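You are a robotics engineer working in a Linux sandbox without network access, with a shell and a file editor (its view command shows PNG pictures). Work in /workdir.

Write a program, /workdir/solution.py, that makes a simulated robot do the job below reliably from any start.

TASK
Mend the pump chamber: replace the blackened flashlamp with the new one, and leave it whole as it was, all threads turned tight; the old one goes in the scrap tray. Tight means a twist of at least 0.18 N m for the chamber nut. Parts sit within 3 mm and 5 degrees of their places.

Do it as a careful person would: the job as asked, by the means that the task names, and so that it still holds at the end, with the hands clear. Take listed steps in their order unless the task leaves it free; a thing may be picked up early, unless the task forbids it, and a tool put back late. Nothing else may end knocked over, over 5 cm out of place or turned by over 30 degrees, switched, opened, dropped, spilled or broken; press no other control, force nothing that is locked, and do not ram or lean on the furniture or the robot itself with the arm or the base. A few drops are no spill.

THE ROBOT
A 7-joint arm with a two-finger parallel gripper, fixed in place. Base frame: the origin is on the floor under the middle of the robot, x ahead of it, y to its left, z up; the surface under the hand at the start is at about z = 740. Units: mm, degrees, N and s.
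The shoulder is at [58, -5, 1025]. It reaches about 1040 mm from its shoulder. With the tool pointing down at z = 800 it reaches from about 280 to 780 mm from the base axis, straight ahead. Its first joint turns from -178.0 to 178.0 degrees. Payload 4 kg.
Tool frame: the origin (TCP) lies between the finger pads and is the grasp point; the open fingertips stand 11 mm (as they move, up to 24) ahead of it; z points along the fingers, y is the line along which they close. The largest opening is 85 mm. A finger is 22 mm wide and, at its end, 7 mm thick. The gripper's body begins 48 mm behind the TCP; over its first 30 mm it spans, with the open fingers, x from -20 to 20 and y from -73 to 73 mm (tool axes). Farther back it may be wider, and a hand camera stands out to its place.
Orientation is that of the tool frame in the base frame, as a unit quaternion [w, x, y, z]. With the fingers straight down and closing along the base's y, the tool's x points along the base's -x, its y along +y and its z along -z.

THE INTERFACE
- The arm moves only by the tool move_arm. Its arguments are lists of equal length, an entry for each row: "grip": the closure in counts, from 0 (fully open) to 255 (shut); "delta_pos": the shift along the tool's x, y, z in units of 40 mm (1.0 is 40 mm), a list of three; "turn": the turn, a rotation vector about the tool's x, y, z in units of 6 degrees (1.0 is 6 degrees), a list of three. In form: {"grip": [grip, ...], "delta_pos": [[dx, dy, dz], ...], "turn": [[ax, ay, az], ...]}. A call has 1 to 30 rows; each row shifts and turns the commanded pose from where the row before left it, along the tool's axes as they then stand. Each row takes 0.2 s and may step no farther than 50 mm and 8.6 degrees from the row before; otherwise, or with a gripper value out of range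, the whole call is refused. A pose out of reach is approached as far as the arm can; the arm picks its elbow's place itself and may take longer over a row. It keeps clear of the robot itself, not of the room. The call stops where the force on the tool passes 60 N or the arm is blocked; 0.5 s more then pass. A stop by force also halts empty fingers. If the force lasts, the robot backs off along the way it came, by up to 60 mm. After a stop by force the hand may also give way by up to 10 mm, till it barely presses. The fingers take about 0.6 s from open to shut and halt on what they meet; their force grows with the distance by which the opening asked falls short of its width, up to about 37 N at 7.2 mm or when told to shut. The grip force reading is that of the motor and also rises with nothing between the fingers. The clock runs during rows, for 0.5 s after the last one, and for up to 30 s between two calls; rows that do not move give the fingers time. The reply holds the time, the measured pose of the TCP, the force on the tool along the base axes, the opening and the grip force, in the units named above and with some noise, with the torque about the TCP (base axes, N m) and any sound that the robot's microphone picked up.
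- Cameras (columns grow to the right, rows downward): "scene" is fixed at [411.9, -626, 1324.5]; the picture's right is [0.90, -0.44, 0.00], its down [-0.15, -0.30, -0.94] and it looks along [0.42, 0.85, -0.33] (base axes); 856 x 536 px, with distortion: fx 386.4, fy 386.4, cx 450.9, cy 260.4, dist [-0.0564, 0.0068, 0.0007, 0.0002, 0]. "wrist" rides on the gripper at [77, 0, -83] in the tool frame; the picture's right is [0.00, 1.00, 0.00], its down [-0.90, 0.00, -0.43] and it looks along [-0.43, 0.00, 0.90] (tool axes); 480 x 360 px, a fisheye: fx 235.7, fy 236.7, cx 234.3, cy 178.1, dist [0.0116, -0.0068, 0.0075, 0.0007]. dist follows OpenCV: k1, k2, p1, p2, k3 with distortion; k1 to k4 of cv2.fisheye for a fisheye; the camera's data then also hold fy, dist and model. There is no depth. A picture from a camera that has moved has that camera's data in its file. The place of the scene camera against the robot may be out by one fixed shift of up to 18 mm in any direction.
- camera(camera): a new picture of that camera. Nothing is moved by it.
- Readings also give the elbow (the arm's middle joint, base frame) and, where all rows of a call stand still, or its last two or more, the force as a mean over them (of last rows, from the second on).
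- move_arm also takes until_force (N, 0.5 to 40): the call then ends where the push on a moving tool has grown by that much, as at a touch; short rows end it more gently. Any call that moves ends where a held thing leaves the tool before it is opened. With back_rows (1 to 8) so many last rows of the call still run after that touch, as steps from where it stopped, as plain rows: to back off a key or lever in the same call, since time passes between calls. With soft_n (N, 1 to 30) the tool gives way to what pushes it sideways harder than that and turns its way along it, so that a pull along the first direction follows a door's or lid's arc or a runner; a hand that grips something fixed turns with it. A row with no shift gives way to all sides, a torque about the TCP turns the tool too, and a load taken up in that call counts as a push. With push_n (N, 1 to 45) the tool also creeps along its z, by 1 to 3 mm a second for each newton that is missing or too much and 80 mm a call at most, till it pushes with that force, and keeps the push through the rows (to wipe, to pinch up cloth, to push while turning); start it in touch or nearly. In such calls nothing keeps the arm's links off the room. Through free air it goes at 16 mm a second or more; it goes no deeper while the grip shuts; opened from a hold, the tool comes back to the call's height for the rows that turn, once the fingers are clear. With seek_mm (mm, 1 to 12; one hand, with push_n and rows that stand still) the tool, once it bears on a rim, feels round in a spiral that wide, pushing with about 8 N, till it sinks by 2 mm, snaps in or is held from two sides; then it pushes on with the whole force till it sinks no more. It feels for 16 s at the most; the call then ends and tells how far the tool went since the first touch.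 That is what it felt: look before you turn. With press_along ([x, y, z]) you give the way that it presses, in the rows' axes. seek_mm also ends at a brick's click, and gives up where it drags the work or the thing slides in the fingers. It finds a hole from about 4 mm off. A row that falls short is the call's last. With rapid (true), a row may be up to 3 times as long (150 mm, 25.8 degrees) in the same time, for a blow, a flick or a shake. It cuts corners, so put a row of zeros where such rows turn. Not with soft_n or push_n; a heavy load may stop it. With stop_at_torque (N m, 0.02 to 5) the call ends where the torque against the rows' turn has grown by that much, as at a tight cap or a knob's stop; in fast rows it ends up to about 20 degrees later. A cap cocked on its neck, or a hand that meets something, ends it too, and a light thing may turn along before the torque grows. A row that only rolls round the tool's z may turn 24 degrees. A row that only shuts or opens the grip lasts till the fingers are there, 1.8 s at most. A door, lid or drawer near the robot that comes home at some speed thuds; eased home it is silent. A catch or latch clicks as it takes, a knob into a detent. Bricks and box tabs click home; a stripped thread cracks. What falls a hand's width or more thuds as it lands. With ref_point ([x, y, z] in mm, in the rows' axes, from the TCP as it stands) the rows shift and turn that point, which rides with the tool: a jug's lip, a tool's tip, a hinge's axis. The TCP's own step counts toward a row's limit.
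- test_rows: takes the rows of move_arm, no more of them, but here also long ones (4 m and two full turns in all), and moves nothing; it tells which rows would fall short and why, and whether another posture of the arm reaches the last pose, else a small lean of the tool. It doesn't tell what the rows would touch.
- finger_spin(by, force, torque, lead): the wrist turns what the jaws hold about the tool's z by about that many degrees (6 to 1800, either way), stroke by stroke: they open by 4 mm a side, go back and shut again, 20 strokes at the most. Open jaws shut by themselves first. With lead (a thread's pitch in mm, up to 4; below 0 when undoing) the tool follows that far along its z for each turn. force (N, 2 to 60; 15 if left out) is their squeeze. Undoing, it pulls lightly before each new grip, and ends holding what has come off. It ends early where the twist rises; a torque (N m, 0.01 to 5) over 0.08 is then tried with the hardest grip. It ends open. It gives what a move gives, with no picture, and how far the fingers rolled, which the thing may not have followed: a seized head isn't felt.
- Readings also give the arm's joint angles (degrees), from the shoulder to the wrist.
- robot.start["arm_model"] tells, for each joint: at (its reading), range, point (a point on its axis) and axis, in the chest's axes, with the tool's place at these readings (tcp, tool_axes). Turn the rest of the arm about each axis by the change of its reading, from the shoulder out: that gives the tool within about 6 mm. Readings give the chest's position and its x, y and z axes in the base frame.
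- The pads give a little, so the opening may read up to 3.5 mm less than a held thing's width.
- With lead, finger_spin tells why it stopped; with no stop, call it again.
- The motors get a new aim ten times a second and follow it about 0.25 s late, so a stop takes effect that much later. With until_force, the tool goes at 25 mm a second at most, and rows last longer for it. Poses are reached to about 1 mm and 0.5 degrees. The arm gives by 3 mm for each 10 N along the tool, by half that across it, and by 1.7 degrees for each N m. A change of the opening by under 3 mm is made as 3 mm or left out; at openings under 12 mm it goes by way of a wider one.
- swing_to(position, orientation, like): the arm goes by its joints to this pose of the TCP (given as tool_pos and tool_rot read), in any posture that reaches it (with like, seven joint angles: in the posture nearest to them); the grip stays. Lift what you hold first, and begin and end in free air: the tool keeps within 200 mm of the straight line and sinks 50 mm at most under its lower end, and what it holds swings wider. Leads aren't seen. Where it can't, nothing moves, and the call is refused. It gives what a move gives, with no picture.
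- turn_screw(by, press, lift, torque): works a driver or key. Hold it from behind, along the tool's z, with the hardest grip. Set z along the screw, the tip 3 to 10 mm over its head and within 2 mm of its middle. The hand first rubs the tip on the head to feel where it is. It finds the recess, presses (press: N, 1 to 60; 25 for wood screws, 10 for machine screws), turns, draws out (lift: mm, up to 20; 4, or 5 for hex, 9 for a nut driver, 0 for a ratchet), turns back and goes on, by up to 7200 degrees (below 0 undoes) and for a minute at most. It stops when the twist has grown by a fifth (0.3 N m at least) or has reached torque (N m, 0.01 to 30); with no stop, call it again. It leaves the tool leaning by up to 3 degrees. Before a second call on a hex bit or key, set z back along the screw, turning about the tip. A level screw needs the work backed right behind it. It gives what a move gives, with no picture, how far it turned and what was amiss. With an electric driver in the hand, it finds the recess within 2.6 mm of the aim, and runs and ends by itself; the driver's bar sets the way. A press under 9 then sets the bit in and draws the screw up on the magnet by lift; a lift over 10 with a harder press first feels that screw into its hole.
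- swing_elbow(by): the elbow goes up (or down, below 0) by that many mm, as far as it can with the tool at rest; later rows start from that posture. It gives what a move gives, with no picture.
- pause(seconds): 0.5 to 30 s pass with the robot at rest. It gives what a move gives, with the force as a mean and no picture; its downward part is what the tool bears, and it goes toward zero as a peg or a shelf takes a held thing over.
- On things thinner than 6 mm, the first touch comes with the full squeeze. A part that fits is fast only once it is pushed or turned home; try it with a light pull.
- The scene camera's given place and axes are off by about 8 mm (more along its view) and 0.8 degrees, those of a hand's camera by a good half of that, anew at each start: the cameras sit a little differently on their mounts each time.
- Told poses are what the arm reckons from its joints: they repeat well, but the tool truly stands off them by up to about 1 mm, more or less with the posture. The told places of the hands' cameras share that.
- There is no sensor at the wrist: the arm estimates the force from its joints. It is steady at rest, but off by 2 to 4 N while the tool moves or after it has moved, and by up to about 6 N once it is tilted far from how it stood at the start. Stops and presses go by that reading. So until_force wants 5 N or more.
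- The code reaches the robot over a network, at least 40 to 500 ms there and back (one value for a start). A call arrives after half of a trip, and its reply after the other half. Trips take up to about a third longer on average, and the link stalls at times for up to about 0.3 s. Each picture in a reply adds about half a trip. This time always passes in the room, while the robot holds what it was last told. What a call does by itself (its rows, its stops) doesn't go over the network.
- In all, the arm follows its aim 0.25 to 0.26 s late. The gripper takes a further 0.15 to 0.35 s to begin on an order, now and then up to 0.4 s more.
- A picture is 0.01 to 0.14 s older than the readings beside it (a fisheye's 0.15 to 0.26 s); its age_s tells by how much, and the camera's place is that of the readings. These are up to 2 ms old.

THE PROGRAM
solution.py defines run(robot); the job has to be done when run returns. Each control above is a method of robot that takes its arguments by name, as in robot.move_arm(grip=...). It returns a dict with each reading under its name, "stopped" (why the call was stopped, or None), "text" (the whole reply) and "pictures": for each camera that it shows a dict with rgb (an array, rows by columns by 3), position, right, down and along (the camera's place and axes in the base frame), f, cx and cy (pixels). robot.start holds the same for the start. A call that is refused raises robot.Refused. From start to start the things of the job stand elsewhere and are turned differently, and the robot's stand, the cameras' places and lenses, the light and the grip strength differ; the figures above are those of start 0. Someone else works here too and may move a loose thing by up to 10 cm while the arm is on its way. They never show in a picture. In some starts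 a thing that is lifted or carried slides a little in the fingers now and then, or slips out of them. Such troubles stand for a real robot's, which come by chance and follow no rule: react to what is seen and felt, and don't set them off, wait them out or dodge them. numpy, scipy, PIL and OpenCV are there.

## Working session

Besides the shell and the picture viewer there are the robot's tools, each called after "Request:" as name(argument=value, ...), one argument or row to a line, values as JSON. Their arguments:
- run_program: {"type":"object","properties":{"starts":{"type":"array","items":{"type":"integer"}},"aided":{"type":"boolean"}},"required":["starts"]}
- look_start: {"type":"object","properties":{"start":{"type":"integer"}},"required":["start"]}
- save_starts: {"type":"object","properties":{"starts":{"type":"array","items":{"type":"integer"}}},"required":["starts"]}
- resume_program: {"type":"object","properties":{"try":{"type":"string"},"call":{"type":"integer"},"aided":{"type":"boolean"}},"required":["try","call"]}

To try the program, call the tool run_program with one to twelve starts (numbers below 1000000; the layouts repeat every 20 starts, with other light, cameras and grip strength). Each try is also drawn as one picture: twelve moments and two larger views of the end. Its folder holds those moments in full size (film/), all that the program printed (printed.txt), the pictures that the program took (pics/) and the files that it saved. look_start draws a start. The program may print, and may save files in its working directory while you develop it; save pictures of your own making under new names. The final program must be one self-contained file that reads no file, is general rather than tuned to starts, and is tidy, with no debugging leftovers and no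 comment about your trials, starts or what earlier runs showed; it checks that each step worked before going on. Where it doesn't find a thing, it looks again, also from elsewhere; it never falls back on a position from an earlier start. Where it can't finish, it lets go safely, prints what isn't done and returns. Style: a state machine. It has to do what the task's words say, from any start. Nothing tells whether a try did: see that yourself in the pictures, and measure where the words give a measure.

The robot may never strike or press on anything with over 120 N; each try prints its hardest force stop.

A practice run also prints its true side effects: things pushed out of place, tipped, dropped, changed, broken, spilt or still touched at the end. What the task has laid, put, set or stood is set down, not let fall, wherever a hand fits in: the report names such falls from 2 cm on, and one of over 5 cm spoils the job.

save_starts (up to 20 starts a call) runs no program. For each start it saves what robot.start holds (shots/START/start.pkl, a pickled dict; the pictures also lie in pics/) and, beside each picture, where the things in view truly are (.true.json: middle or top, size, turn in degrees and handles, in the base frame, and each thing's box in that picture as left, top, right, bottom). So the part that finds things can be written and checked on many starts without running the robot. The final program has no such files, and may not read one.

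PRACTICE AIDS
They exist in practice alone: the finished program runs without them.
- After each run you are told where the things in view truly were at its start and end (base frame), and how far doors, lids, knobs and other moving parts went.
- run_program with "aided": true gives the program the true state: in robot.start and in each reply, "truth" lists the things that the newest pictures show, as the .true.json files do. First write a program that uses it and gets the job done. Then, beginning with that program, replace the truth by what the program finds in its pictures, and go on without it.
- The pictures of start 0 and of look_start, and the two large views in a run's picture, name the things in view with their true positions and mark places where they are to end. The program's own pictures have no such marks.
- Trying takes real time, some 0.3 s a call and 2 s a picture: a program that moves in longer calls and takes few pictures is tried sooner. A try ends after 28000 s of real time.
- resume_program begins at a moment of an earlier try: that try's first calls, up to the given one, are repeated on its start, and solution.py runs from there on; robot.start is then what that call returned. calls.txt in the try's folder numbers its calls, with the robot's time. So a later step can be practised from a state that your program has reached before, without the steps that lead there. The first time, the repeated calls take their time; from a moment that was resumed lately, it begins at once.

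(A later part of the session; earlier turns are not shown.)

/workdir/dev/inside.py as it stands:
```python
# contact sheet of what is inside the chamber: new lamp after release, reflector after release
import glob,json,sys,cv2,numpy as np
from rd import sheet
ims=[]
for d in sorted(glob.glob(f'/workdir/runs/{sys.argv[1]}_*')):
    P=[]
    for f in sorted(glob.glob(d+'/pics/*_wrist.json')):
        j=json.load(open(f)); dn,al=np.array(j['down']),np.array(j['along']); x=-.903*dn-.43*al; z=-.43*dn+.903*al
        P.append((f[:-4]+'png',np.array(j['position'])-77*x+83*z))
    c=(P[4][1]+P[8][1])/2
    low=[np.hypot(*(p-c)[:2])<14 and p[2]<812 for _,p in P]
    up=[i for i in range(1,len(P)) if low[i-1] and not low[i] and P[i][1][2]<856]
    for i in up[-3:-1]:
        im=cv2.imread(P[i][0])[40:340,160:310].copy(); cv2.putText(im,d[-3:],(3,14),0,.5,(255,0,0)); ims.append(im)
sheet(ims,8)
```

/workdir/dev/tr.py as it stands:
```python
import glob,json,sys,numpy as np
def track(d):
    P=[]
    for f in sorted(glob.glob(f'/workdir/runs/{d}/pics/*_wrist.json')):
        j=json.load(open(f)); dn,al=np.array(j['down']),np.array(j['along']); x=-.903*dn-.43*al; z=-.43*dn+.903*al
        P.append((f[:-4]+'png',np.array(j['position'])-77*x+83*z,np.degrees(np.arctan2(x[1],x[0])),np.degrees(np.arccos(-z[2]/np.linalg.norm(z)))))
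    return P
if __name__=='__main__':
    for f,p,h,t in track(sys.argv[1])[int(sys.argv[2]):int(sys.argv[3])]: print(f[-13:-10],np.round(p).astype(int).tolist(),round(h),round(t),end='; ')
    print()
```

```bash
cd /workdir/dev && python3 inside.py 053; for s in 5017 5020; do python3 tr.py 053_start$s 29 42; done; python3 tr.py 053_start5012 66 84; python3 tr.py 053_start5014 45 68
```

```text
144 [339, 28, 992] 0 0; 146 [424, 28, 991] 0 0; 149 [439, 29, 853] -90 0; 152 [439, 29, 804] -90 0; 161 [354, 88, 880] 0 0; 163 [354, -32, 880] 0 0; 165 [413, 28, 879] 0 0; 167 [338, 28, 990] 0 0; 169 [423, 28, 990] 0 0; 172 [436, 27, 852] -92 0; 175 [436, 30, 812] -92 6; 177 [436, 30, 812] -92 6; 181 [435, 30, 865] -92 5; 
138 [530, 59, 768] 1 0; 143 [530, 60, 852] 1 0; 147 [339, -22, 991] 0 0; 149 [423, -21, 990] 0 0; 152 [439, -20, 853] -90 0; 155 [438, -20, 804] -90 0; 163 [353, 38, 880] 0 0; 166 [353, -83, 880] 0 0; 168 [414, -22, 880] 0 0; 170 [338, -22, 990] 0 0; 172 [423, -22, 990] 0 0; 175 [435, -20, 852] -88 0; 178 [436, -21, 811] -88 5; 
264 [634, -6, 852] -90 0; 268 [634, -6, 771] -90 0; 270 [634, -6, 771] -90 0; 273 [634, -7, 858] -90 0; 276 [538, -71, 869] -90 0; 280 [538, -71, 806] -90 0; 281 [538, -71, 806] -90 0; 286 [538, -70, 852] -90 0; 300 [448, -70, 853] -90 0; 303 [448, -70, 777] -90 0; 305 [448, -70, 777] -90 0; 312 [363, -11, 880] 0 0; 314 [363, -131, 880] 0 0; 316 [424, -71, 881] 0 0; 319 [412, -72, 851] 72 0; 323 [412, -71, 777] 72 0; 325 [412, -71, 777] 72 0; 328 [412, -71, 864] 72 0; 
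194 [670, 29, 773] -90 0; 199 [670, 30, 852] -90 0; 202 [556, 28, 890] 0 0; 205 [668, 258, 909] 0 0; 208 [589, 29, 852] -90 0; 211 [589, 29, 800] -90 0; 215 [589, 29, 854] -90 0; 217 [699, 261, 854] -87 0; 221 [700, 262, 770] -87 0; 227 [700, 262, 852] -87 0; 232 [614, 321, 880] 0 0; 234 [614, 201, 880] 0 0; 236 [663, 261, 879] 0 0; 238 [669, 261, 910] 0 0; 241 [691, 262, 851] -87 0; 245 [691, 261, 770] -87 0; 247 [691, 262, 770] -87 0; 250 [691, 262, 854] -87 0; 252 [698, 263, 854] -87 0; 256 [699, 264, 770] -87 0; 261 [699, 263, 852] -87 0; 264 [718, -62, 851] -96 0; 269 [718, -62, 764] -96 0; 
```

View /workdir/v/a.png

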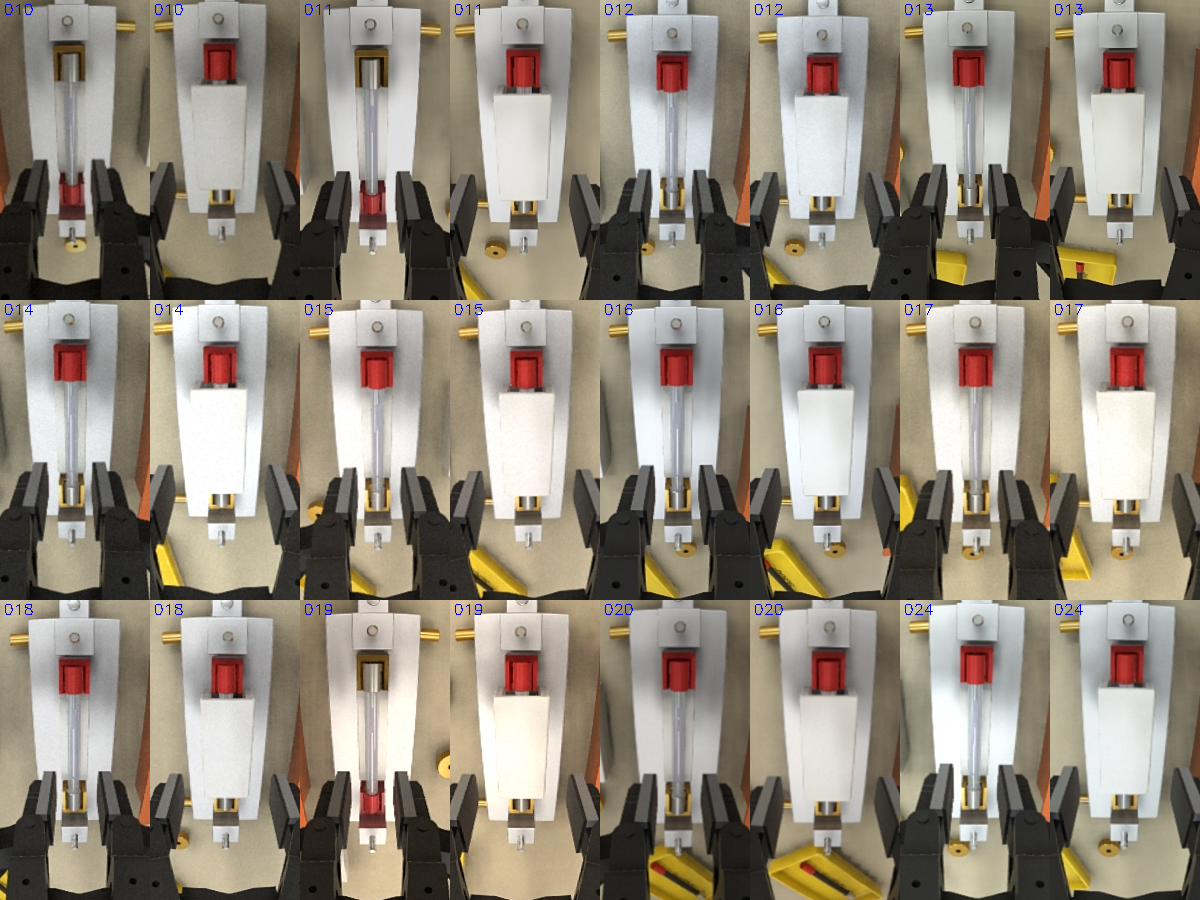

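```bash
cd /workdir/dev && ls ../runs/053_start5020/film | tail -4; python3 - <<'E'
from rd import *
ims=[]
for s,n in [(5017,152),(5017,165),(5012,305),(5012,316),(5014,215),(5014,217),(5014,221),(5014,227)]:
    im=cv2.resize(cv2.imread(f'../runs/053_start{s}/pics/{n}_wrist.png'),(360,270),interpolation=cv2.INTER_AREA); cv2.putText(im,f'{s} {n}',(3,14),0,.5,(0,255,0)); ims.append(im)
top=np.vstack([np.hstack(ims[:4]),np.hstack(ims[4:])])
ends=[cv2.resize(cv2.imread(sorted(glob.glob(f'../runs/053_start{s}/film/*.png'))[-1]),(720,450),interpolation=cv2.INTER_AREA) for s in (5017,5020)]
cv2.imwrite('../v/a.png',np.vstack([top,np.hstack(ends)]))
E
md5sum ../solution.py final_c.py
```

```text
08_823s.png
09_965s.png
10_1319s.png
11_1569s.png
2419fbaafe74165c4f175882cd6f3344  ../solution.py
2419fbaafe74165c4f175882cd6f3344  final_c.py
```

View /workdir/v/a.png

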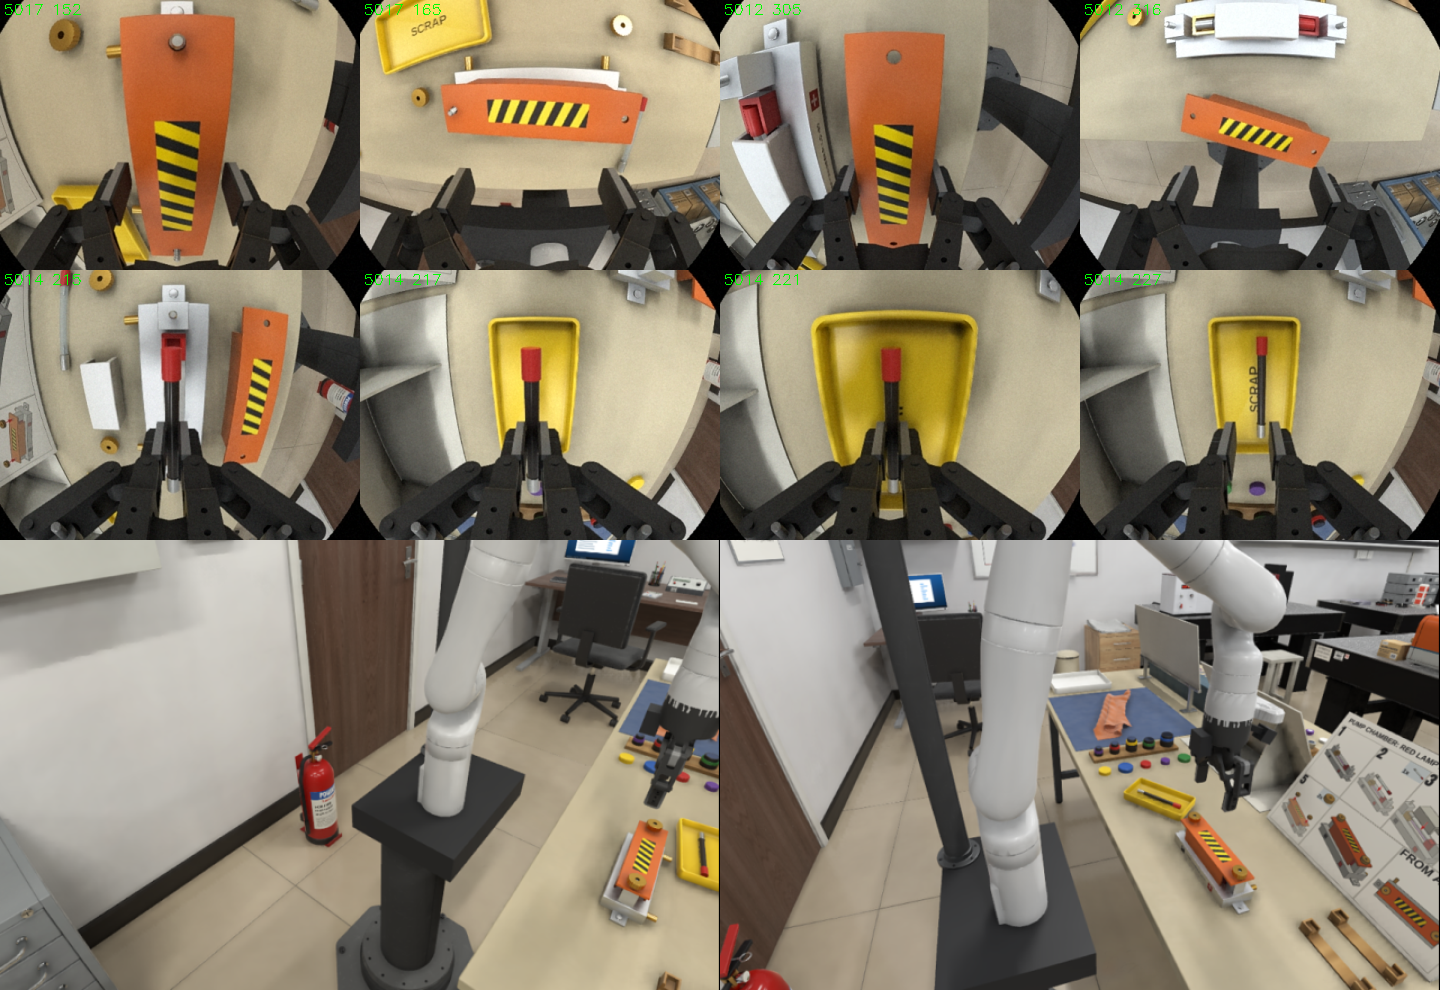

